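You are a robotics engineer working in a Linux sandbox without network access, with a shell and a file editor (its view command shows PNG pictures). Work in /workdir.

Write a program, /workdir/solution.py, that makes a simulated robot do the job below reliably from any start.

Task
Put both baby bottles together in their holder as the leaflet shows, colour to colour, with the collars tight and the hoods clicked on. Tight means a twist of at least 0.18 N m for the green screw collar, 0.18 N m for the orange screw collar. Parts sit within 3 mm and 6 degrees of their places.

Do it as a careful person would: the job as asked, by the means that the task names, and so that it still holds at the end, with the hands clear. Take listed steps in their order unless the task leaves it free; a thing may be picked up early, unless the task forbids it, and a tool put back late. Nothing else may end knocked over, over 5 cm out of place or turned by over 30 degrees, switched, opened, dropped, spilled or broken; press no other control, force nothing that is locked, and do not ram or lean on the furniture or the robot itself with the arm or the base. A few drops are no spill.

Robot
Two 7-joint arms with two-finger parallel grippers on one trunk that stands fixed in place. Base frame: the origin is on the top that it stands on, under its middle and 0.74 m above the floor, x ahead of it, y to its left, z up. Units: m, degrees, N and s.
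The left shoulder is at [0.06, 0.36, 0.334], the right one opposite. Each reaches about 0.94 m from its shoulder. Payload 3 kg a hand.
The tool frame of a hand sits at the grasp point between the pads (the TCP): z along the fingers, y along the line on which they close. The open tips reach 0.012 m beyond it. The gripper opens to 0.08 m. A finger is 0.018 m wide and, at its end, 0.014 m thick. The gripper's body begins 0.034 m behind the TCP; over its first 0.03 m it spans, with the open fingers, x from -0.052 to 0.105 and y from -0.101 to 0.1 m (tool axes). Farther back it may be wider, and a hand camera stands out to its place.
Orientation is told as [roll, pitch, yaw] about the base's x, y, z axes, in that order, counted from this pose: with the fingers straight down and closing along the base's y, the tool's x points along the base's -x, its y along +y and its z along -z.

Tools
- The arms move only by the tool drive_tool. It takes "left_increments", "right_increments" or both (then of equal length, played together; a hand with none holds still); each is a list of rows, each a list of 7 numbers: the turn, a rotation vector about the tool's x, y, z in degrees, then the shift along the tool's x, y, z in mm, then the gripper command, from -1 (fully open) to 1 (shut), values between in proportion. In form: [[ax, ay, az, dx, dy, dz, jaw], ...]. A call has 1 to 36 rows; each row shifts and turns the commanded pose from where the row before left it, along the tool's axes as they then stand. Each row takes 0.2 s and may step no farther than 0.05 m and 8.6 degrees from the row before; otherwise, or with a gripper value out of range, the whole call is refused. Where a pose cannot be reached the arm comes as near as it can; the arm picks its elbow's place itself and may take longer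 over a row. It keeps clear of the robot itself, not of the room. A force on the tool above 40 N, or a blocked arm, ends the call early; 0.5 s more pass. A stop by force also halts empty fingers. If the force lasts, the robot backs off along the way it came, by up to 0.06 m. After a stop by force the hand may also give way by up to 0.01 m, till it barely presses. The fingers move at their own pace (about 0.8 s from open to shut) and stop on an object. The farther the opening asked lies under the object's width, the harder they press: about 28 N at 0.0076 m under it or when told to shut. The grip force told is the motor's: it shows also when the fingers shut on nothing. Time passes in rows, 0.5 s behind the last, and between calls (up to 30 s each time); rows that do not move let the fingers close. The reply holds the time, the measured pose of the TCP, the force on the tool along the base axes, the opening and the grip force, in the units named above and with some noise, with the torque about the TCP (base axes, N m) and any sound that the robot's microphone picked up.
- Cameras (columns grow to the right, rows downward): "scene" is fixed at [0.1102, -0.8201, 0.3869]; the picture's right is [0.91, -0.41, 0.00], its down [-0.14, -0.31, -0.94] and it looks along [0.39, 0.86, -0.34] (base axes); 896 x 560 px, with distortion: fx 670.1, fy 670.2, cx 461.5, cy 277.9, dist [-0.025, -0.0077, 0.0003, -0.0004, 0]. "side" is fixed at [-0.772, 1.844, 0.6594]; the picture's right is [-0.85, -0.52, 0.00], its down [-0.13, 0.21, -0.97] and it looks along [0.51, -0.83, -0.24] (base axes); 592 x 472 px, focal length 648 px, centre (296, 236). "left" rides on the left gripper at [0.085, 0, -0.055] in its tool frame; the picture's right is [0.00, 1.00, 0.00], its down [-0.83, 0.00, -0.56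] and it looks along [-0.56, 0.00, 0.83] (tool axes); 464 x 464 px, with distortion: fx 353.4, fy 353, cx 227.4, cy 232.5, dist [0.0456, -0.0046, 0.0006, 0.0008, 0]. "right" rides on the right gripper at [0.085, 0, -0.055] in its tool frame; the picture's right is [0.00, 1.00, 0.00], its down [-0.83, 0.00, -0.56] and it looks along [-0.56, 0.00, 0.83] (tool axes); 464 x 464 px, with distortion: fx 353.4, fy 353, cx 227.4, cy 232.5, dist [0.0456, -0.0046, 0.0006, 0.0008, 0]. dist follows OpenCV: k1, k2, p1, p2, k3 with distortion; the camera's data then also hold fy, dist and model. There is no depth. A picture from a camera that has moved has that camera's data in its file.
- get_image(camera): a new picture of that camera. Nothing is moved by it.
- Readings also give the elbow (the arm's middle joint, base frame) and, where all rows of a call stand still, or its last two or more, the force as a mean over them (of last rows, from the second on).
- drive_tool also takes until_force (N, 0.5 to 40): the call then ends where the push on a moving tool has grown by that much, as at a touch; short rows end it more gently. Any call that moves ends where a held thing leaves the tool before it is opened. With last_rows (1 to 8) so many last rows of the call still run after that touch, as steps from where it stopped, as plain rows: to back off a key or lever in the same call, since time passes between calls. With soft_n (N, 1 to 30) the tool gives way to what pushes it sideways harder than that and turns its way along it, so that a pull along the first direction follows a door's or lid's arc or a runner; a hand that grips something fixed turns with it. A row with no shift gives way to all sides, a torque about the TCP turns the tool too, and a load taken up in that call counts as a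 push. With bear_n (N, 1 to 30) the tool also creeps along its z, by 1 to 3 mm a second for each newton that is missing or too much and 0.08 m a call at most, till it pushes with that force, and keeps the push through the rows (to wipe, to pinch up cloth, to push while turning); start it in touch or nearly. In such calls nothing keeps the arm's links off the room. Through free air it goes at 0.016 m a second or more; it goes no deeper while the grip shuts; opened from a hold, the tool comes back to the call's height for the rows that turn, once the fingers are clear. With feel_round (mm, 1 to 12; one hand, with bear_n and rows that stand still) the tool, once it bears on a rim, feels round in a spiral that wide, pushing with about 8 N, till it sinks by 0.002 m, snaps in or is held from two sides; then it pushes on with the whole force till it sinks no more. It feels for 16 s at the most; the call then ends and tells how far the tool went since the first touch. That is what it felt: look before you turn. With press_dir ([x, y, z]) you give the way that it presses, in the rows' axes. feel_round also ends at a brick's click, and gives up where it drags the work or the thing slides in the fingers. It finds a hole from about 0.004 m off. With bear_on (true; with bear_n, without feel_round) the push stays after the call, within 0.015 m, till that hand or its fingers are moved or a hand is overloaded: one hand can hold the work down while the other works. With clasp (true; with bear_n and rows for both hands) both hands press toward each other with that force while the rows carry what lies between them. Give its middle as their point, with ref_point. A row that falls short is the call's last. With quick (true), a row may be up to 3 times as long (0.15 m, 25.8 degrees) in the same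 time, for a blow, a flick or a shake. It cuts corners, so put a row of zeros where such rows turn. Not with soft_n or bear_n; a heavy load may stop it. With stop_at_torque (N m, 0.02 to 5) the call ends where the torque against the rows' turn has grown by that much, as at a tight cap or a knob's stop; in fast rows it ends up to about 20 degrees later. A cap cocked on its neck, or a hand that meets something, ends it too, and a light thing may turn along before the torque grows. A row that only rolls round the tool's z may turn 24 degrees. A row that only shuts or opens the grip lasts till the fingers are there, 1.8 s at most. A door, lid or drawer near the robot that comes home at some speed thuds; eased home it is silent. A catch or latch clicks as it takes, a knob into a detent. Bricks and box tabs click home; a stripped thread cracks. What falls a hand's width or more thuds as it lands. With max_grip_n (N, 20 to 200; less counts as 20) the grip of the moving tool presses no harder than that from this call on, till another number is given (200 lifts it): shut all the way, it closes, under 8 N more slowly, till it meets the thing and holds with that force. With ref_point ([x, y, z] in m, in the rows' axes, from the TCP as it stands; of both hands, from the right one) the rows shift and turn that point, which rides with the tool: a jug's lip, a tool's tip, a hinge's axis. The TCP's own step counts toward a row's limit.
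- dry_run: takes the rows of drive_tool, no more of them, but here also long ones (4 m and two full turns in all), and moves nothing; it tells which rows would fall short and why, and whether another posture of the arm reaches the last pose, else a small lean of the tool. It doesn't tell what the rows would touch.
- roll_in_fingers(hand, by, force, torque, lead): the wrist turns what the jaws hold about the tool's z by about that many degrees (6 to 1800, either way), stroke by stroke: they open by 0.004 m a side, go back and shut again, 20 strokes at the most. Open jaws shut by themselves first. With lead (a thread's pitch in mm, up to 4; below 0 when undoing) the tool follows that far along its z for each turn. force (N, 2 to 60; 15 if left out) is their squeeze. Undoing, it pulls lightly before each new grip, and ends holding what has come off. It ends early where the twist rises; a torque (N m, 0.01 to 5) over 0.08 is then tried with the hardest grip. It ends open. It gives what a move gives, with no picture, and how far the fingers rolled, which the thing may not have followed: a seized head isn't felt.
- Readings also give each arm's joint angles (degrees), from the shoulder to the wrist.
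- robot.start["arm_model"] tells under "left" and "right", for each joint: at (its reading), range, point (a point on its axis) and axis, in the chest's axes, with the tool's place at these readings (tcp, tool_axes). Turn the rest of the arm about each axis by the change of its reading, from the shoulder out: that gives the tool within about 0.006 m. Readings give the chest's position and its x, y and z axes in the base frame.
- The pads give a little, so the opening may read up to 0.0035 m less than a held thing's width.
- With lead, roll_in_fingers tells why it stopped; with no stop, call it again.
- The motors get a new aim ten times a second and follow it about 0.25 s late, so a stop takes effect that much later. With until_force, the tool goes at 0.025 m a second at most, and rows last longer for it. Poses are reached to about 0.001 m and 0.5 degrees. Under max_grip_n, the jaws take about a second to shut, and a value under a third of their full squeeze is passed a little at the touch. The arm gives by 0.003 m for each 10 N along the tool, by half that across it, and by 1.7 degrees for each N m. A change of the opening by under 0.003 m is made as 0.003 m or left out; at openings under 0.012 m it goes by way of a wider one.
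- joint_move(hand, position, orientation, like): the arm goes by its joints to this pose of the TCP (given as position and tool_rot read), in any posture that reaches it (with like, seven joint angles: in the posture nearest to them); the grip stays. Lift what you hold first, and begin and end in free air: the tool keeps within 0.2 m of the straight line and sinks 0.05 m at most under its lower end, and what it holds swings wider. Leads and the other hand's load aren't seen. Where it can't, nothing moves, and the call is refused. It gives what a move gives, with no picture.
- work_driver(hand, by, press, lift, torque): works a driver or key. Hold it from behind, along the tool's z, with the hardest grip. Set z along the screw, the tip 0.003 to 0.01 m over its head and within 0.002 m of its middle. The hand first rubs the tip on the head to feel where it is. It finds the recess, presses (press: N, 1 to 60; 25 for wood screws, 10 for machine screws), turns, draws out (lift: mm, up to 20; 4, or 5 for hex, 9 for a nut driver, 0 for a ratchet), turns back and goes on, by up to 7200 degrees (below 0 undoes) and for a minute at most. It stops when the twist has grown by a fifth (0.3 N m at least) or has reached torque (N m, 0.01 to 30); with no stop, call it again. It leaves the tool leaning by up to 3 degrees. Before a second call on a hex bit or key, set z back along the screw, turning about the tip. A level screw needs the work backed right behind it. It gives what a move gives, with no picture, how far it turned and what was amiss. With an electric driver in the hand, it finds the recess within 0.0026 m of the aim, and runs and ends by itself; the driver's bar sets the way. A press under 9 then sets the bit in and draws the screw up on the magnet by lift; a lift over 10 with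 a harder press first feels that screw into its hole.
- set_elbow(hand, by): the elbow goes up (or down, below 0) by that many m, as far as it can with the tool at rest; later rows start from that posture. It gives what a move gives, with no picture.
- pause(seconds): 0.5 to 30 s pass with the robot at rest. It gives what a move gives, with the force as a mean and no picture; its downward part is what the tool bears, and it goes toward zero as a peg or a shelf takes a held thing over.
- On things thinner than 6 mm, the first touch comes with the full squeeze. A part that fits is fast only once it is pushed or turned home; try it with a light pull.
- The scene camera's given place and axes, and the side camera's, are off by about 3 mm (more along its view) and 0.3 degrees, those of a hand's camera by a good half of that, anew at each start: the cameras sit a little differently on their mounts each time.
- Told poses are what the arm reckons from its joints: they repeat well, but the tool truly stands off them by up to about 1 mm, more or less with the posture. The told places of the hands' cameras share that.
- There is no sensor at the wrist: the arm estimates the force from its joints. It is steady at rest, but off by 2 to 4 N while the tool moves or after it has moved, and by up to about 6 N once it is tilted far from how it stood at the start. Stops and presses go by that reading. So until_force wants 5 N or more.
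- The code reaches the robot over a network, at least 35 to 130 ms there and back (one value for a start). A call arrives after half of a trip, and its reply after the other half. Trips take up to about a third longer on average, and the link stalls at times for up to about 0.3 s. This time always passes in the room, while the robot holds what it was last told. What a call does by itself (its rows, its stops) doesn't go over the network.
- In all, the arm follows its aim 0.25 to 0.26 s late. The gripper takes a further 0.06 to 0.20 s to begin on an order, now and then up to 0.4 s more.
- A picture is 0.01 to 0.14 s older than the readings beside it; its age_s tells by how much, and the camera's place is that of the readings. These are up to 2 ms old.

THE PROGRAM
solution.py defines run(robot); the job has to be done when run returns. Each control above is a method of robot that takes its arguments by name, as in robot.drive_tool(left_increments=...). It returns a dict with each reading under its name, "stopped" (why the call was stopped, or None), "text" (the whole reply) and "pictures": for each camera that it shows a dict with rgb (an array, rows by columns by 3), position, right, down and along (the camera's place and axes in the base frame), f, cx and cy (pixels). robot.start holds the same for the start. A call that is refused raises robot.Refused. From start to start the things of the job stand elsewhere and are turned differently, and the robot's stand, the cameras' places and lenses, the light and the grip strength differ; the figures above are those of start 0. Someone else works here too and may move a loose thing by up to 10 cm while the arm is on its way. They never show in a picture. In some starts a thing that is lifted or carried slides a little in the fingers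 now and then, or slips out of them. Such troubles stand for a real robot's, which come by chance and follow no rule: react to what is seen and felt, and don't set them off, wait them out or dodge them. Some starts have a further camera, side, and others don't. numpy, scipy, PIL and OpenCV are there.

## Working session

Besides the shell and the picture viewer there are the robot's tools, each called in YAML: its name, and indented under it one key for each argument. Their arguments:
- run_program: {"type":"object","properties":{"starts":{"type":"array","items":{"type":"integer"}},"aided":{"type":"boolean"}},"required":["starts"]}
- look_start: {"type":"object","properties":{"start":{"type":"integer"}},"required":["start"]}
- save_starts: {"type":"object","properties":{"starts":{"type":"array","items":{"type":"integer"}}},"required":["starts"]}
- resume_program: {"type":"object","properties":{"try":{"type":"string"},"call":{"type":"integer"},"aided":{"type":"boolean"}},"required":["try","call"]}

Start 0 reads:
t: 0.0
left_position: [0.4679, 0.2852, 0.3232]
left_tool_rot: [0.0, 0.0, 0.0]
left_ft_force: [0.0, 0.0, 0.0]
left_torque: [0.0, 0.0, 0.0]
left_width: 0.08
left_grip_force: 0.1
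left_joint angles: [6.3, -22.6, 3.9, 143.5, 1.7, 59.0, 9.0]
left_elbow: [0.014, 0.359, 0.6569]
right_position: [0.6477, -0.2426, 0.3047]
right_tool_rot: [-0.1, -0.1, 0.2]
right_ft_force: [0.0, 0.0, 0.0]
right_torque: [0.0, 0.0, 0.0]
right_width: 0.08
right_grip_force: 0.1
right_joint angles: [5.3, 10.2, 6.4, 109.6, -1.4, 60.2, 12.0]
right_elbow: [0.1951, -0.338, 0.631]
chest position: [0.0, -0.0001, 0.3339]
chest axes: [[1.0, 0.0, 0.0], [0.0, 1.0, 0.0], [0.0, 0.0, 1.0]]
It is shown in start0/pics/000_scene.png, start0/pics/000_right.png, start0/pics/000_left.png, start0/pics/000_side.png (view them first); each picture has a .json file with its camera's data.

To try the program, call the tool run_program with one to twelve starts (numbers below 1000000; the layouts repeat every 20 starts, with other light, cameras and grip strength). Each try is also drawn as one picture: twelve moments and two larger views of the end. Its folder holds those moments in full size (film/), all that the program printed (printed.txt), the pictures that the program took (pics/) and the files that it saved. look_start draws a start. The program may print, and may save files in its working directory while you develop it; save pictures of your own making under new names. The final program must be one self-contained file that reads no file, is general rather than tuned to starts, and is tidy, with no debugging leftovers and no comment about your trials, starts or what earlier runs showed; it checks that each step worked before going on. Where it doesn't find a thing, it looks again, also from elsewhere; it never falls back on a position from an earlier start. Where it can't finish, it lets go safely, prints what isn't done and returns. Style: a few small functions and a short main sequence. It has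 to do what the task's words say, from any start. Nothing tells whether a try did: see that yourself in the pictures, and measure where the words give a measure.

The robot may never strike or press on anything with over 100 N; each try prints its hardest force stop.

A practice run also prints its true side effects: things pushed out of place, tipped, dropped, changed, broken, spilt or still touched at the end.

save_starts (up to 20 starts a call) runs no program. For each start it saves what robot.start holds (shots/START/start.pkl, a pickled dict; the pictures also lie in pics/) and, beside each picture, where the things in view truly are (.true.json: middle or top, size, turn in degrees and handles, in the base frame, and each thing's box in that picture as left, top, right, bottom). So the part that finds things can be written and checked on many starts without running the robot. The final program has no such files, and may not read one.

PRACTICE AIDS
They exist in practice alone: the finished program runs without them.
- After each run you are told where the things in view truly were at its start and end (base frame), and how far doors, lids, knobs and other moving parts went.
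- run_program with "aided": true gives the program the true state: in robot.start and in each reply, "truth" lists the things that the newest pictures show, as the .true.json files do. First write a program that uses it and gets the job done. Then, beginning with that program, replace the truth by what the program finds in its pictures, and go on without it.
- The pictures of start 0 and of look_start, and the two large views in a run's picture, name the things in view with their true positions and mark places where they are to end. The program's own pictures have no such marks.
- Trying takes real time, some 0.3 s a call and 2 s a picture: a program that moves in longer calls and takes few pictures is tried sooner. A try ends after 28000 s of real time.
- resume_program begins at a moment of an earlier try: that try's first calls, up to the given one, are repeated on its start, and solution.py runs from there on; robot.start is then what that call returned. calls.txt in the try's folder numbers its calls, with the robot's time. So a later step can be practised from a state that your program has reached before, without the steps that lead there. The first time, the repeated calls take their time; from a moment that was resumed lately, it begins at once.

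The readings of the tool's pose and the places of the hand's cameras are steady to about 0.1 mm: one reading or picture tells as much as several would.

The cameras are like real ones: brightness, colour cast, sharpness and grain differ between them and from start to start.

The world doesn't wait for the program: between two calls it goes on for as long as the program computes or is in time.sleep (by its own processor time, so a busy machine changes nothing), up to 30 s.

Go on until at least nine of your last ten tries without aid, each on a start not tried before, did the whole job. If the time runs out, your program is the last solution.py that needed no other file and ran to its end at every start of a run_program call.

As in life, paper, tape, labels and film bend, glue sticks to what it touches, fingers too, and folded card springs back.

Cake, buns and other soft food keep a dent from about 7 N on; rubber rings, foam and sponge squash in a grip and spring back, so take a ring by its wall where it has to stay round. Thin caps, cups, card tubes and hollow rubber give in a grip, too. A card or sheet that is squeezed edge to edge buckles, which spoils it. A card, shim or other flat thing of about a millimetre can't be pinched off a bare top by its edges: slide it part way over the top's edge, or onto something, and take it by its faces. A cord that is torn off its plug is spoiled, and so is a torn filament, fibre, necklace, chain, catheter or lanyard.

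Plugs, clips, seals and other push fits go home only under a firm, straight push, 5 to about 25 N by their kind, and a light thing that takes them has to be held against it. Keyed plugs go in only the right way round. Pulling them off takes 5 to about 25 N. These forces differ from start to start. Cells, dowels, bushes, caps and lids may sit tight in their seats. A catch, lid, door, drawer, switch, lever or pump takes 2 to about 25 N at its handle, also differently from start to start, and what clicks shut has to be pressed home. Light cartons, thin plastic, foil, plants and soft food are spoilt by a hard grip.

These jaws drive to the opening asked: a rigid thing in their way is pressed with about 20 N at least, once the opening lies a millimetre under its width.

```bash
cd /workdir; ls -laR . | head -50; for f in start0/pics/*.json; do echo $f; cat $f; echo; done; python3 -c "import cv2, scipy, numpy; print(cv2.__version__, scipy.__version__, numpy.__version__)"; nproc; free -g
```

```text
.:
total 16
drwxr-xr-x  4 agent agent 4096 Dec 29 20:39 .
drwxr-xr-x 22 root  root  4096 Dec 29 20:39 ..
drwxr-xr-x  2 agent agent 4096 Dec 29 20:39 pics
drwxr-xr-x  3 agent agent 4096 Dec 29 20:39 start0

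./pics:
total 8
drwxr-xr-x 2 agent agent 4096 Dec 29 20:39 .
drwxr-xr-x 4 agent agent 4096 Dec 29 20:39 ..

./start0:
total 12
drwxr-xr-x 3 agent agent 4096 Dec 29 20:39 .
drwxr-xr-x 4 agent agent 4096 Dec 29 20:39 ..
drwxr-xr-x 2 agent agent 4096 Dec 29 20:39 pics

./start0/pics:
total 1708
drwxr-xr-x 2 agent agent   4096 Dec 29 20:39 .
drwxr-xr-x 3 agent agent   4096 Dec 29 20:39 ..
-rw-r--r-- 1 agent agent    270 Jan  1  1970 000_left.json
-rw-r--r-- 1 agent agent 298813 Jan  1  1970 000_left.png
-rw-r--r-- 1 agent agent    272 Jan  1  1970 000_right.json
-rw-r--r-- 1 agent agent 284032 Jan  1  1970 000_right.png
-rw-r--r-- 1 agent agent    278 Jan  1  1970 000_scene.json
-rw-r--r-- 1 agent agent 699951 Jan  1  1970 000_scene.png
-rw-r--r-- 1 agent agent    198 Jan  1  1970 000_side.json
-rw-r--r-- 1 agent agent 436666 Jan  1  1970 000_side.png
start0/pics/000_left.json
{"position": [0.3832, 0.2854, 0.3777], "right": [0.0001, 1.0, 0.002], "down": [0.828, -0.0011, 0.5607], "along": [0.5607, 0.0015, -0.828], "f": 353.4, "cx": 227.4, "cy": 232.5, "fy": 353.0, "dist": [0.0456, -0.0046, 0.0006, 0.0008, 0], "model": "radial", "age_s": 0.019}
start0/pics/000_right.json
{"position": [0.5633, -0.2438, 0.3594], "right": [-0.0034, 1.0, 0.0007], "down": [0.8271, 0.0023, 0.562], "along": [0.562, 0.0025, -0.8271], "f": 353.4, "cx": 227.4, "cy": 232.5, "fy": 353.0, "dist": [0.0456, -0.0046, 0.0006, 0.0008, 0], "model": "radial", "age_s": 0.038}
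start0/pics/000_scene.json
{"position": [0.1102, -0.8201, 0.3869], "right": [0.9126, -0.4089, 0.0], "down": [-0.1375, -0.3069, -0.9418], "along": [0.3851, 0.8594, -0.3363], "f": 670.1, "cx": 461.5, "cy": 277.9, "fy": 670.2, "dist": [-0.025, -0.0077, 0.0003, -0.0004, 0], "model": "radial", "age_s": 0.036}
start0/pics/000_side.json
{"position": [-0.772, 1.844, 0.6594], "right": [-0.8529, -0.5221, 0.0], "down": [-0.1275, 0.2083, -0.9697], "along": [0.5062, -0.8271, -0.2443], "f": 648.4, "cx": 296.0, "cy": 236.0, "age_s": 0.041}
4.12.0 1.16.1 2.3.5
2
               total        used        free      shared  buff/cache   available
Mem:               3           0           3           0           0           3
Swap:              0           0           0
```

View /workdir/start0/pics/000_scene.png

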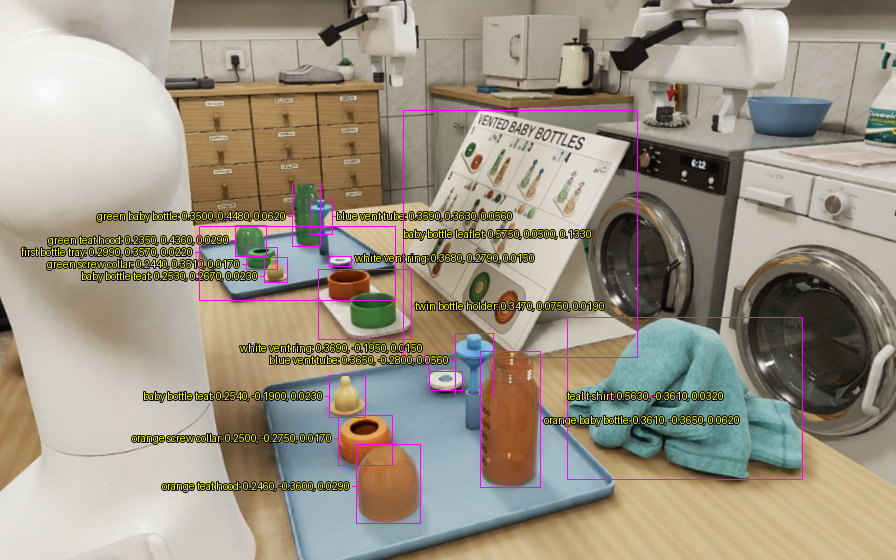

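View /workdir/start0/pics/000_right.png

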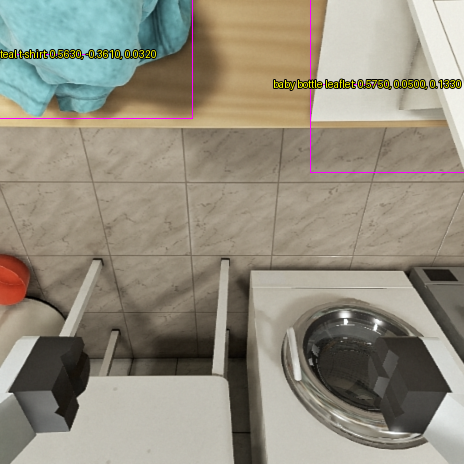

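View /workdir/start0/pics/000_left.png

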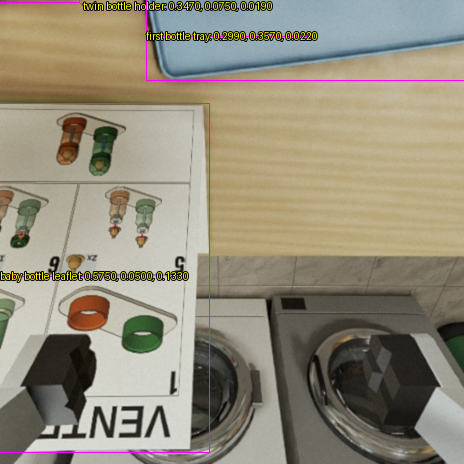

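View /workdir/start0/pics/000_side.png

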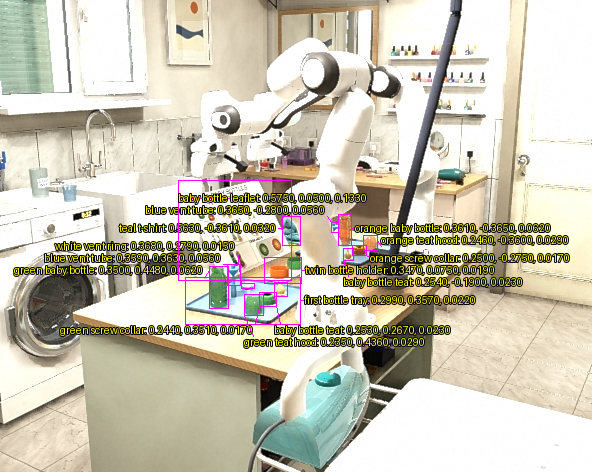

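save_starts:
  starts: [0,1,2,3,4,5,6,7,8,9,10,11,12,13,14,15,16,17,18,19]

```text
shots/0: start.pkl, pics/000_scene.true.json, pics/000_right.true.json, pics/000_left.true.json, pics/000_side.true.json
shots/1: start.pkl, pics/000_scene.true.json, pics/000_right.true.json, pics/000_left.true.json, pics/000_side.true.json
shots/2: start.pkl, pics/000_scene.true.json, pics/000_right.true.json, pics/000_left.true.json, pics/000_side.true.json
shots/3: start.pkl, pics/000_scene.true.json, pics/000_right.true.json, pics/000_left.true.json, pics/000_side.true.json
shots/4: start.pkl, pics/000_scene.true.json, pics/000_right.true.json, pics/000_left.true.json, pics/000_side.true.json
shots/5: start.pkl, pics/000_scene.true.json, pics/000_right.true.json, pics/000_left.true.json, pics/000_side.true.json
shots/6: start.pkl, pics/000_scene.true.json, pics/000_right.true.json, pics/000_left.true.json, pics/000_side.true.json
shots/7: start.pkl, pics/000_scene.true.json, pics/000_right.true.json, pics/000_left.true.json, pics/000_side.true.json
shots/8: start.pkl, pics/000_scene.true.json, pics/000_right.true.json, pics/000_left.true.json, pics/000_side.true.json
shots/9: start.pkl, pics/000_scene.true.json, pics/000_right.true.json, pics/000_left.true.json, pics/000_side.true.json
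shots/10: start.pkl, pics/000_scene.true.json, pics/000_right.true.json, pics/000_left.true.json, pics/000_side.true.json
shots/11: start.pkl, pics/000_scene.true.json, pics/000_right.true.json, pics/000_left.true.json, pics/000_side.true.json
shots/12: start.pkl, pics/000_scene.true.json, pics/000_right.true.json, pics/000_left.true.json, pics/000_side.true.json
shots/13: start.pkl, pics/000_scene.true.json, pics/000_right.true.json, pics/000_left.true.json, pics/000_side.true.json
shots/14: start.pkl, pics/000_scene.true.json, pics/000_right.true.json, pics/000_left.true.json, pics/000_side.true.json
shots/15: start.pkl, pics/000_scene.true.json, pics/000_right.true.json, pics/000_left.true.json, pics/000_side.true.json
shots/16: start.pkl, pics/000_scene.true.json, pics/000_right.true.json, pics/000_left.true.json, pics/000_side.true.json
shots/17: start.pkl, pics/000_scene.true.json, pics/000_right.true.json, pics/000_left.true.json, pics/000_side.true.json
shots/18: start.pkl, pics/000_scene.true.json, pics/000_right.true.json, pics/000_left.true.json, pics/000_side.true.json
shots/19: start.pkl, pics/000_scene.true.json, pics/000_right.true.json, pics/000_left.true.json, pics/000_side.true.json
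```

```bash
cd /workdir; ls shots/0 shots/0/pics; cat shots/0/pics/000_scene.true.json; echo; python3 -c "
import pickle
d=pickle.load(open('shots/0/start.pkl','rb'))
for k,v in d.items():
    if k=='pictures':
        for c,p in v.items(): print(c,{a:(b if a!='rgb' else b.shape) for a,b in p.items()})
    else: print(k,v)
"
```

```text
shots/0:
pics
start.pkl

shots/0/pics:
000_left.json
000_left.png
000_left.true.json
000_right.json
000_right.png
000_right.true.json
000_scene.json
000_scene.png
000_scene.true.json
000_side.json
000_side.png
000_side.true.json
{"time_s": 0.0, "things": [{"name": "twin bottle holder", "centre": [0.347, 0.075, 0.019], "size": [0.2, 0.092, 0.038], "yaw": 92.0, "tilt": 0, "foot_top_z": [0.0, 0.038], "box": [318, 269, 411, 339]}, {"name": "green baby bottle", "centre": [0.35, 0.448, 0.062], "size": [0.052, 0.052, 0.116], "yaw": -84.0, "tilt": 0, "foot_top_z": [0.004, 0.12], "box": [292, 183, 320, 246]}, {"name": "blue vent tube", "centre": [0.359, 0.363, 0.056], "size": [0.038, 0.038, 0.104], "yaw": -84.0, "tilt": 0, "foot_top_z": [0.004, 0.108], "box": [310, 199, 332, 234]}, {"name": "white vent ring", "centre": [0.368, 0.279, 0.015], "size": [0.038, 0.038, 0.004], "yaw": -84.0, "tilt": 0, "foot_top_z": [0.013, 0.018], "box": [329, 256, 351, 266]}, {"name": "baby bottle teat", "centre": [0.253, 0.267, 0.023], "size": [0.038, 0.038, 0.038], "yaw": -84.0, "tilt": 0, "foot_top_z": [0.004, 0.042], "box": [264, 257, 287, 282]}, {"name": "orange baby bottle", "centre": [0.361, -0.365, 0.062], "size": [0.052, 0.052, 0.116], "yaw": -93.0, "tilt": 0, "foot_top_z": [0.004, 0.12], "box": [480, 351, 540, 487]}, {"name": "blue vent tube", "centre": [0.365, -0.28, 0.056], "size": [0.038, 0.038, 0.104], "yaw": -93.0, "tilt": 0, "foot_top_z": [0.004, 0.108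], "box": [455, 333, 493, 395]}, {"name": "white vent ring", "centre": [0.369, -0.195, 0.015], "size": [0.038, 0.038, 0.004], "yaw": -93.0, "tilt": 0, "foot_top_z": [0.013, 0.018], "box": [429, 371, 462, 390]}, {"name": "baby bottle teat", "centre": [0.254, -0.19, 0.023], "size": [0.038, 0.038, 0.038], "yaw": -93.0, "tilt": 0, "foot_top_z": [0.004, 0.042], "box": [329, 375, 365, 417]}, {"name": "green screw collar", "centre": [0.244, 0.351, 0.017], "size": [0.052, 0.052, 0.025], "yaw": -84.0, "tilt": 0, "foot_top_z": [0.004, 0.029], "box": [246, 247, 277, 269]}, {"name": "green teat hood", "centre": [0.235, 0.436, 0.029], "size": [0.054, 0.054, 0.049], "yaw": -84.0, "tilt": 0, "foot_top_z": [0.004, 0.053], "box": [235, 225, 266, 256]}, {"name": "orange screw collar", "centre": [0.25, -0.275, 0.017], "size": [0.052, 0.052, 0.025], "yaw": -93.0, "tilt": 0, "foot_top_z": [0.004, 0.029], "box": [338, 415, 392, 465]}, {"name": "orange teat hood", "centre": [0.246, -0.36, 0.029], "size": [0.054, 0.054, 0.049], "yaw": -93.0, "tilt": 0, "foot_top_z": [0.004, 0.053], "box": [356, 444, 420, 523]}, {"name": "teal t-shirt", "centre": [0.563, -0.361, 0.032], "corners": [[0.462, -0.31, 0.004], [0.61, -0.478, 0.008], [0.662, -0.405, 0.002], [0.492, -0.261, 0.004]], "top_z": 0.111, "own_corners": [[0.484, -0.365, 0.001], [0.556, -0.357, 0.001], [0.612, -0.459, 0.001], [0.508, -0.284, 0.001]], "lies_open": 0.21, "neck": [0.647, -0.383, 0.005], "box": [567, 317, 802, 479]}, {"name": "baby bottle leaflet", "centre": [0.575, 0.05, 0.133], "size": [0.42, 0.193, 0.265], "yaw": -90.0, "tilt": 0, "foot_top_z": [0.0, 0.265], "box": [403, 110, 637, 357]}, {"name": "first bottle tray", "centre": [0.299, 0.357, 0.022], "size": [0.3, 0.28, 0.044], "yaw": -84.0, "tilt": 0, "foot_top_z": [0.0, 0.044],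 "box": [199, 226, 395, 300]}]}
stopped None
text t: 0.0
left_position: [0.4679, 0.2852, 0.3232]
left_tool_rot: [0.0, 0.0, 0.0]
left_ft_force: [0.0, 0.0, 0.0]
left_torque: [0.0, 0.0, 0.0]
left_width: 0.08
left_grip_force: 0.1
left_joint angles: [6.3, -22.6, 3.9, 143.5, 1.7, 59.0, 9.0]
left_elbow: [0.014, 0.359, 0.6569]
right_position: [0.6477, -0.2426, 0.3047]
right_tool_rot: [-0.1, -0.1, 0.2]
right_ft_force: [0.0, 0.0, 0.0]
right_torque: [0.0, 0.0, 0.0]
right_width: 0.08
right_grip_force: 0.1
right_joint angles: [5.3, 10.2, 6.4, 109.6, -1.4, 60.2, 12.0]
right_elbow: [0.1951, -0.338, 0.631]
chest position: [0.0, -0.0001, 0.3339]
chest axes: [[1.0, 0.0, 0.0], [0.0, 1.0, 0.0], [0.0, 0.0, 1.0]]
t 0.0
left_position [0.4679, 0.2852, 0.3232]
left_tool_rot [0.0, 0.0, 0.0]
left_ft_force [0.0, 0.0, 0.0]
left_torque [0.0, 0.0, 0.0]
left_width 0.08
left_grip_force 0.1
left_joint angles [6.3, -22.6, 3.9, 143.5, 1.7, 59.0, 9.0]
left_elbow [0.014, 0.359, 0.6569]
right_position [0.6477, -0.2426, 0.3047]
right_tool_rot [-0.1, -0.1, 0.2]
right_ft_force [0.0, 0.0, 0.0]
right_torque [0.0, 0.0, 0.0]
right_width 0.08
right_grip_force 0.1
right_joint angles [5.3, 10.2, 6.4, 109.6, -1.4, 60.2, 12.0]
right_elbow [0.1951, -0.338, 0.631]
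chest position [0.0, -0.0001, 0.3339]
chest axes [[1.0, 0.0, 0.0], [0.0, 1.0, 0.0], [0.0, 0.0, 1.0]]
scene {'position': array([ 0.1102, -0.8201,  0.3869]), 'right': array([ 0.9126, -0.4089,  0.    ]), 'down': array([-0.1375, -0.3069, -0.9418]), 'along': array([ 0.3851,  0.8594, -0.3363]), 'f': 670.1, 'cx': 461.5, 'cy': 277.9, 'fy': 670.2, 'dist': array([-0.025 , -0.0077,  0.0003, -0.0004,  0.    ]), 'model': 'radial', 'age_s': 0.036, 'rgb': (560, 896, 3)}
right {'position': array([ 0.5633, -0.2438,  0.3594]), 'right': array([-3.4e-03,  1.0e+00,  7.0e-04]), 'down': array([0.8271, 0.0023, 0.562 ]), 'along': array([ 0.562 ,  0.0025, -0.8271]), 'f': 353.4, 'cx': 227.4, 'cy': 232.5, 'fy': 353.0, 'dist': array([ 0.0456, -0.0046,  0.0006,  0.0008,  0.    ]), 'model': 'radial', 'age_s': 0.038, 'rgb': (464, 464, 3)}
left {'position': array([0.3832, 0.2854, 0.3777]), 'right': array([1.e-04, 1.e+00, 2.e-03]), 'down': array([ 0.828 , -0.0011,  0.5607]), 'along': array([ 0.5607,  0.0015, -0.828 ]), 'f': 353.4, 'cx': 227.4, 'cy': 232.5, 'fy': 353.0, 'dist': array([ 0.0456, -0.0046,  0.0006,  0.0008,  0.    ]), 'model': 'radial', 'age_s': 0.019, 'rgb': (464, 464, 3)}
side {'position': array([-0.772 ,  1.844 ,  0.6594]), 'right': array([-0.8529, -0.5221,  0.    ]), 'down': array([-0.1275,  0.2083, -0.9697]), 'along': array([ 0.5062, -0.8271, -0.2443]), 'f': 648.4, 'cx': 296.0, 'cy': 236.0, 'age_s': 0.041, 'rgb': (472, 592, 3)}
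arm_model {'left': {'at': [6.28, -22.57, 3.88, 143.53, 1.73, 59.02, 8.97], 'range': [[-164.0, 164.0], [-99.0, 99.0], [-164.0, 164.0], [6.0, 174.0], [-164.0, 164.0], [-33.0, 179.0], [-209.0, 119.0]], 'point': [[0.06, 0.36, 0.0], [0.06, 0.36, 0.0], [-0.0606, 0.3733, 0.2918], [0.0144, 0.3594, 0.3234], [0.3811, 0.299, 0.1964], [0.3811, 0.299, 0.1964], [0.468, 0.2853, 0.0894]], 'axis': [[0.0, 0.0, -1.0], [0.1094, 0.994, 0.0], [0.3815, -0.042, -0.9234], [0.1713, 0.9849, 0.026], [-0.8468, 0.1337, 0.5149], [0.156, 0.9878, 0.0], [0.0002, -0.0001, 1.0]], 'slides': [False, False, False, False, False, False, False], 'tcp': [0.468, 0.2853, -0.0106], 'tool_axes': [[-1.0, 0.0001, 0.0002], [0.0001, 1.0, 0.0001], [-0.0002, 0.0001, -1.0]]}, 'right': {'at': [5.26, 10.2, 6.38, 109.61, -1.38, 60.17, 12.04], 'range': [[-164.0, 164.0], [-99.0, 99.0], [-164.0, 164.0], [6.0, 174.0], [-164.0, 164.0], [-33.0, 179.0], [-209.0, 119.0]], 'point': [[0.06, -0.36, 0.0], [0.06, -0.36, 0.0], [0.1157, -0.3549, 0.311], [0.1953, -0.3383, 0.2965], [0.5615, -0.2612, 0.1776], [0.5615, -0.2612, 0.1776], [0.6477, -0.2426, 0.0707]], 'axis': [[0.0, 0.0, 1.0], [-0.0917, 0.9958, 0.0], [0.1764, 0.0162, 0.9842], [-0.2, 0.9796, 0.0197], [0.8487, 0.1832, -0.4962], [-0.2118, 0.9773, -0.0013], [0.0016, -0.0009, -1.0]], 'slides': [False, False, False, False, False, False, False], 'tcp': [0.6479, -0.2427, -0.0293], 'tool_axes': [[-1.0, -0.0033, -0.0016], [-0.0033, 1.0, -0.001], [0.0016, -0.0009, -1.0]]}}
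```

```bash
cd /workdir; python3 -c "
import json,glob
for s in range(20):
    seen={}
    for f in glob.glob(f'shots/{s}/pics/*.true.json'):
        for t in json.load(open(f))['things']:
            seen[(t['name'],tuple(t['centre']))]=t
    print('---',s)
    for k,t in sorted(seen.items()):
        print('  ',t['name'],t['centre'],t.get('size'),t.get('yaw'),t.get('foot_top_z'))
" > /tmp/all.txt; grep -c . /tmp/all.txt; sed -n 1,75p /tmp/all.txt
python3 -c "
import pickle,cv2,numpy as np
for k in range(0,20,4):
    ims=[pickle.load(open(f'/workdir/shots/{s}/start.pkl','rb'))['pictures']['scene']['rgb'] for s in range(k,k+4)]
    print([i.shape for i in ims])
    ims=[cv2.resize(i,(896,560)) for i in ims]
    cv2.imwrite(f'/tmp/m{k}.png',np.vstack([np.hstack(ims[:2]),np.hstack(ims[2:])])[:,:,::-1])
"
```

```text
340
--- 0
   baby bottle leaflet [0.575, 0.05, 0.133] [0.42, 0.193, 0.265] -90.0 [0.0, 0.265]
   baby bottle teat [0.253, 0.267, 0.023] [0.038, 0.038, 0.038] -84.0 [0.004, 0.042]
   baby bottle teat [0.254, -0.19, 0.023] [0.038, 0.038, 0.038] -93.0 [0.004, 0.042]
   blue vent tube [0.359, 0.363, 0.056] [0.038, 0.038, 0.104] -84.0 [0.004, 0.108]
   blue vent tube [0.365, -0.28, 0.056] [0.038, 0.038, 0.104] -93.0 [0.004, 0.108]
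   first bottle tray [0.299, 0.357, 0.022] [0.3, 0.28, 0.044] -84.0 [0.0, 0.044]
   green baby bottle [0.35, 0.448, 0.062] [0.052, 0.052, 0.116] -84.0 [0.004, 0.12]
   green screw collar [0.244, 0.351, 0.017] [0.052, 0.052, 0.025] -84.0 [0.004, 0.029]
   green teat hood [0.235, 0.436, 0.029] [0.054, 0.054, 0.049] -84.0 [0.004, 0.053]
   orange baby bottle [0.361, -0.365, 0.062] [0.052, 0.052, 0.116] -93.0 [0.004, 0.12]
   orange screw collar [0.25, -0.275, 0.017] [0.052, 0.052, 0.025] -93.0 [0.004, 0.029]
   orange teat hood [0.246, -0.36, 0.029] [0.054, 0.054, 0.049] -93.0 [0.004, 0.053]
   teal t-shirt [0.563, -0.361, 0.032] None None None
   twin bottle holder [0.347, 0.075, 0.019] [0.2, 0.092, 0.038] 92.0 [0.0, 0.038]
   white vent ring [0.368, 0.279, 0.015] [0.038, 0.038, 0.004] -84.0 [0.013, 0.018]
   white vent ring [0.369, -0.195, 0.015] [0.038, 0.038, 0.004] -93.0 [0.013, 0.018]
--- 1
   baby bottle leaflet [0.625, 0.0, 0.133] [0.42, 0.193, 0.265] -90.0 [0.0, 0.265]
   baby bottle teat [0.303, 0.276, 0.023] [0.038, 0.038, 0.038] -89.0 [0.004, 0.042]
   baby bottle teat [0.307, -0.253, 0.023] [0.038, 0.038, 0.038] -89.0 [0.004, 0.042]
   blue vent tube [0.416, 0.364, 0.056] [0.038, 0.038, 0.104] -89.0 [0.004, 0.108]
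   blue vent tube [0.424, -0.336, 0.056] [0.038, 0.038, 0.104] -89.0 [0.004, 0.108]
   green baby bottle [0.414, 0.449, 0.062] [0.052, 0.052, 0.116] -89.0 [0.004, 0.12]
   green screw collar [0.301, 0.361, 0.017] [0.052, 0.052, 0.025] -89.0 [0.004, 0.029]
   green teat hood [0.299, 0.446, 0.029] [0.054, 0.054, 0.049] -89.0 [0.004, 0.053]
   orange baby bottle [0.425, -0.421, 0.062] [0.052, 0.052, 0.116] -89.0 [0.004, 0.12]
   orange screw collar [0.309, -0.338, 0.017] [0.052, 0.052, 0.025] -89.0 [0.004, 0.029]
   orange teat hood [0.31, -0.423, 0.029] [0.054, 0.054, 0.049] -89.0 [0.004, 0.053]
   second bottle tray [0.364, -0.337, 0.022] [0.3, 0.28, 0.044] -89.0 [0.0, 0.044]
   teal t-shirt [0.613, -0.411, 0.032] None None None
   twin bottle holder [0.31, 0.009, 0.019] [0.2, 0.092, 0.038] 95.0 [0.0, 0.038]
   white vent ring [0.418, 0.279, 0.015] [0.038, 0.038, 0.004] -89.0 [0.013, 0.018]
   white vent ring [0.422, -0.251, 0.015] [0.038, 0.038, 0.004] -89.0 [0.013, 0.018]
--- 2
   baby bottle leaflet [0.577, -0.005, 0.133] [0.42, 0.193, 0.265] -90.0 [0.0, 0.265]
   baby bottle teat [0.248, 0.237, 0.023] [0.038, 0.038, 0.038] -89.0 [0.004, 0.042]
   baby bottle teat [0.26, -0.234, 0.023] [0.038, 0.038, 0.038] -90.0 [0.004, 0.042]
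   blue vent tube [0.362, 0.324, 0.056] [0.038, 0.038, 0.104] -89.0 [0.004, 0.108]
   blue vent tube [0.374, -0.32, 0.056] [0.038, 0.038, 0.104] -90.0 [0.004, 0.108]
   first bottle tray [0.302, 0.323, 0.022] [0.3, 0.28, 0.044] -89.0 [0.0, 0.044]
   green baby bottle [0.36, 0.409, 0.062] [0.052, 0.052, 0.116] -89.0 [0.004, 0.12]
   green screw collar [0.247, 0.322, 0.017] [0.052, 0.052, 0.025] -89.0 [0.004, 0.029]
   green teat hood [0.245, 0.407, 0.029] [0.054, 0.054, 0.049] -89.0 [0.004, 0.053]
   orange baby bottle [0.374, -0.405, 0.062] [0.052, 0.052, 0.116] -90.0 [0.004, 0.12]
   orange screw collar [0.259, -0.319, 0.017] [0.052, 0.052, 0.025] -90.0 [0.004, 0.029]
   orange teat hood [0.259, -0.404, 0.029] [0.054, 0.054, 0.049] -90.0 [0.004, 0.053]
   teal t-shirt [0.563, -0.41, 0.032] None None None
   twin bottle holder [0.231, 0.037, 0.019] [0.2, 0.092, 0.038] -54.0 [0.0, 0.038]
   white vent ring [0.363, 0.239, 0.015] [0.038, 0.038, 0.004] -89.0 [0.013, 0.018]
   white vent ring [0.375, -0.235, 0.015] [0.038, 0.038, 0.004] -90.0 [0.013, 0.018]
--- 3
   baby bottle leaflet [0.624, 0.02, 0.133] [0.42, 0.193, 0.265] -90.0 [0.0, 0.265]
   baby bottle teat [0.293, 0.243, 0.023] [0.038, 0.038, 0.038] -91.0 [0.004, 0.042]
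   baby bottle teat [0.295, -0.258, 0.023] [0.038, 0.038, 0.038] -89.0 [0.004, 0.042]
   blue vent tube [0.41, 0.325, 0.056] [0.038, 0.038, 0.104] -91.0 [0.004, 0.108]
   blue vent tube [0.412, -0.34, 0.056] [0.038, 0.038, 0.104] -89.0 [0.004, 0.108]
   green baby bottle [0.412, 0.41, 0.062] [0.052, 0.052, 0.116] -91.0 [0.004, 0.12]
   green screw collar [0.295, 0.328, 0.017] [0.052, 0.052, 0.025] -91.0 [0.004, 0.029]
   green teat hood [0.297, 0.413, 0.029] [0.054, 0.054, 0.049] -91.0 [0.004, 0.053]
   orange baby bottle [0.414, -0.425, 0.062] [0.052, 0.052, 0.116] -89.0 [0.004, 0.12]
   orange screw collar [0.297, -0.343, 0.017] [0.052, 0.052, 0.025] -89.0 [0.004, 0.029]
   orange teat hood [0.299, -0.428, 0.029] [0.054, 0.054, 0.049] -89.0 [0.004, 0.053]
   second bottle tray [0.352, -0.342, 0.022] [0.3, 0.28, 0.044] -89.0 [0.0, 0.044]
   teal t-shirt [0.613, -0.41, 0.032] None None None
   twin bottle holder [0.364, -0.034, 0.019] [0.2, 0.092, 0.038] -60.0 [0.0, 0.038]
   white vent ring [0.408, 0.24, 0.015] [0.038, 0.038, 0.004] -91.0 [0.013, 0.018]
   white vent ring [0.41, -0.255, 0.015] [0.038, 0.038, 0.004] -89.0 [0.013, 0.018]
--- 4
   baby bottle leaflet [0.629, 0.02, 0.133] [0.42, 0.193, 0.265] -90.0 [0.0, 0.265]
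   baby bottle teat [0.299, -0.223, 0.023] [0.038, 0.038, 0.038] -92.0 [0.004, 0.042]
   baby bottle teat [0.314, 0.226, 0.023] [0.038, 0.038, 0.038] -91.0 [0.004, 0.042]
   blue vent tube [0.411, -0.311, 0.056] [0.038, 0.038, 0.104] -92.0 [0.004, 0.108]
   blue vent tube [0.43, 0.309, 0.056] [0.038, 0.038, 0.104] -91.0 [0.004, 0.108]
   first bottle tray [0.37, 0.31, 0.022] [0.3, 0.28, 0.044] -91.0 [0.0, 0.044]
[(560, 896, 3), (560, 896, 3), (560, 896, 3), (560, 896, 3)]
[(560, 896, 3), (560, 896, 3), (560, 896, 3), (560, 896, 3)]
[(560, 896, 3), (560, 896, 3), (560, 896, 3), (560, 896, 3)]
[(560, 896, 3), (560, 896, 3), (560, 896, 3), (560, 896, 3)]
[(560, 896, 3), (560, 896, 3), (560, 896, 3), (560, 896, 3)]
```

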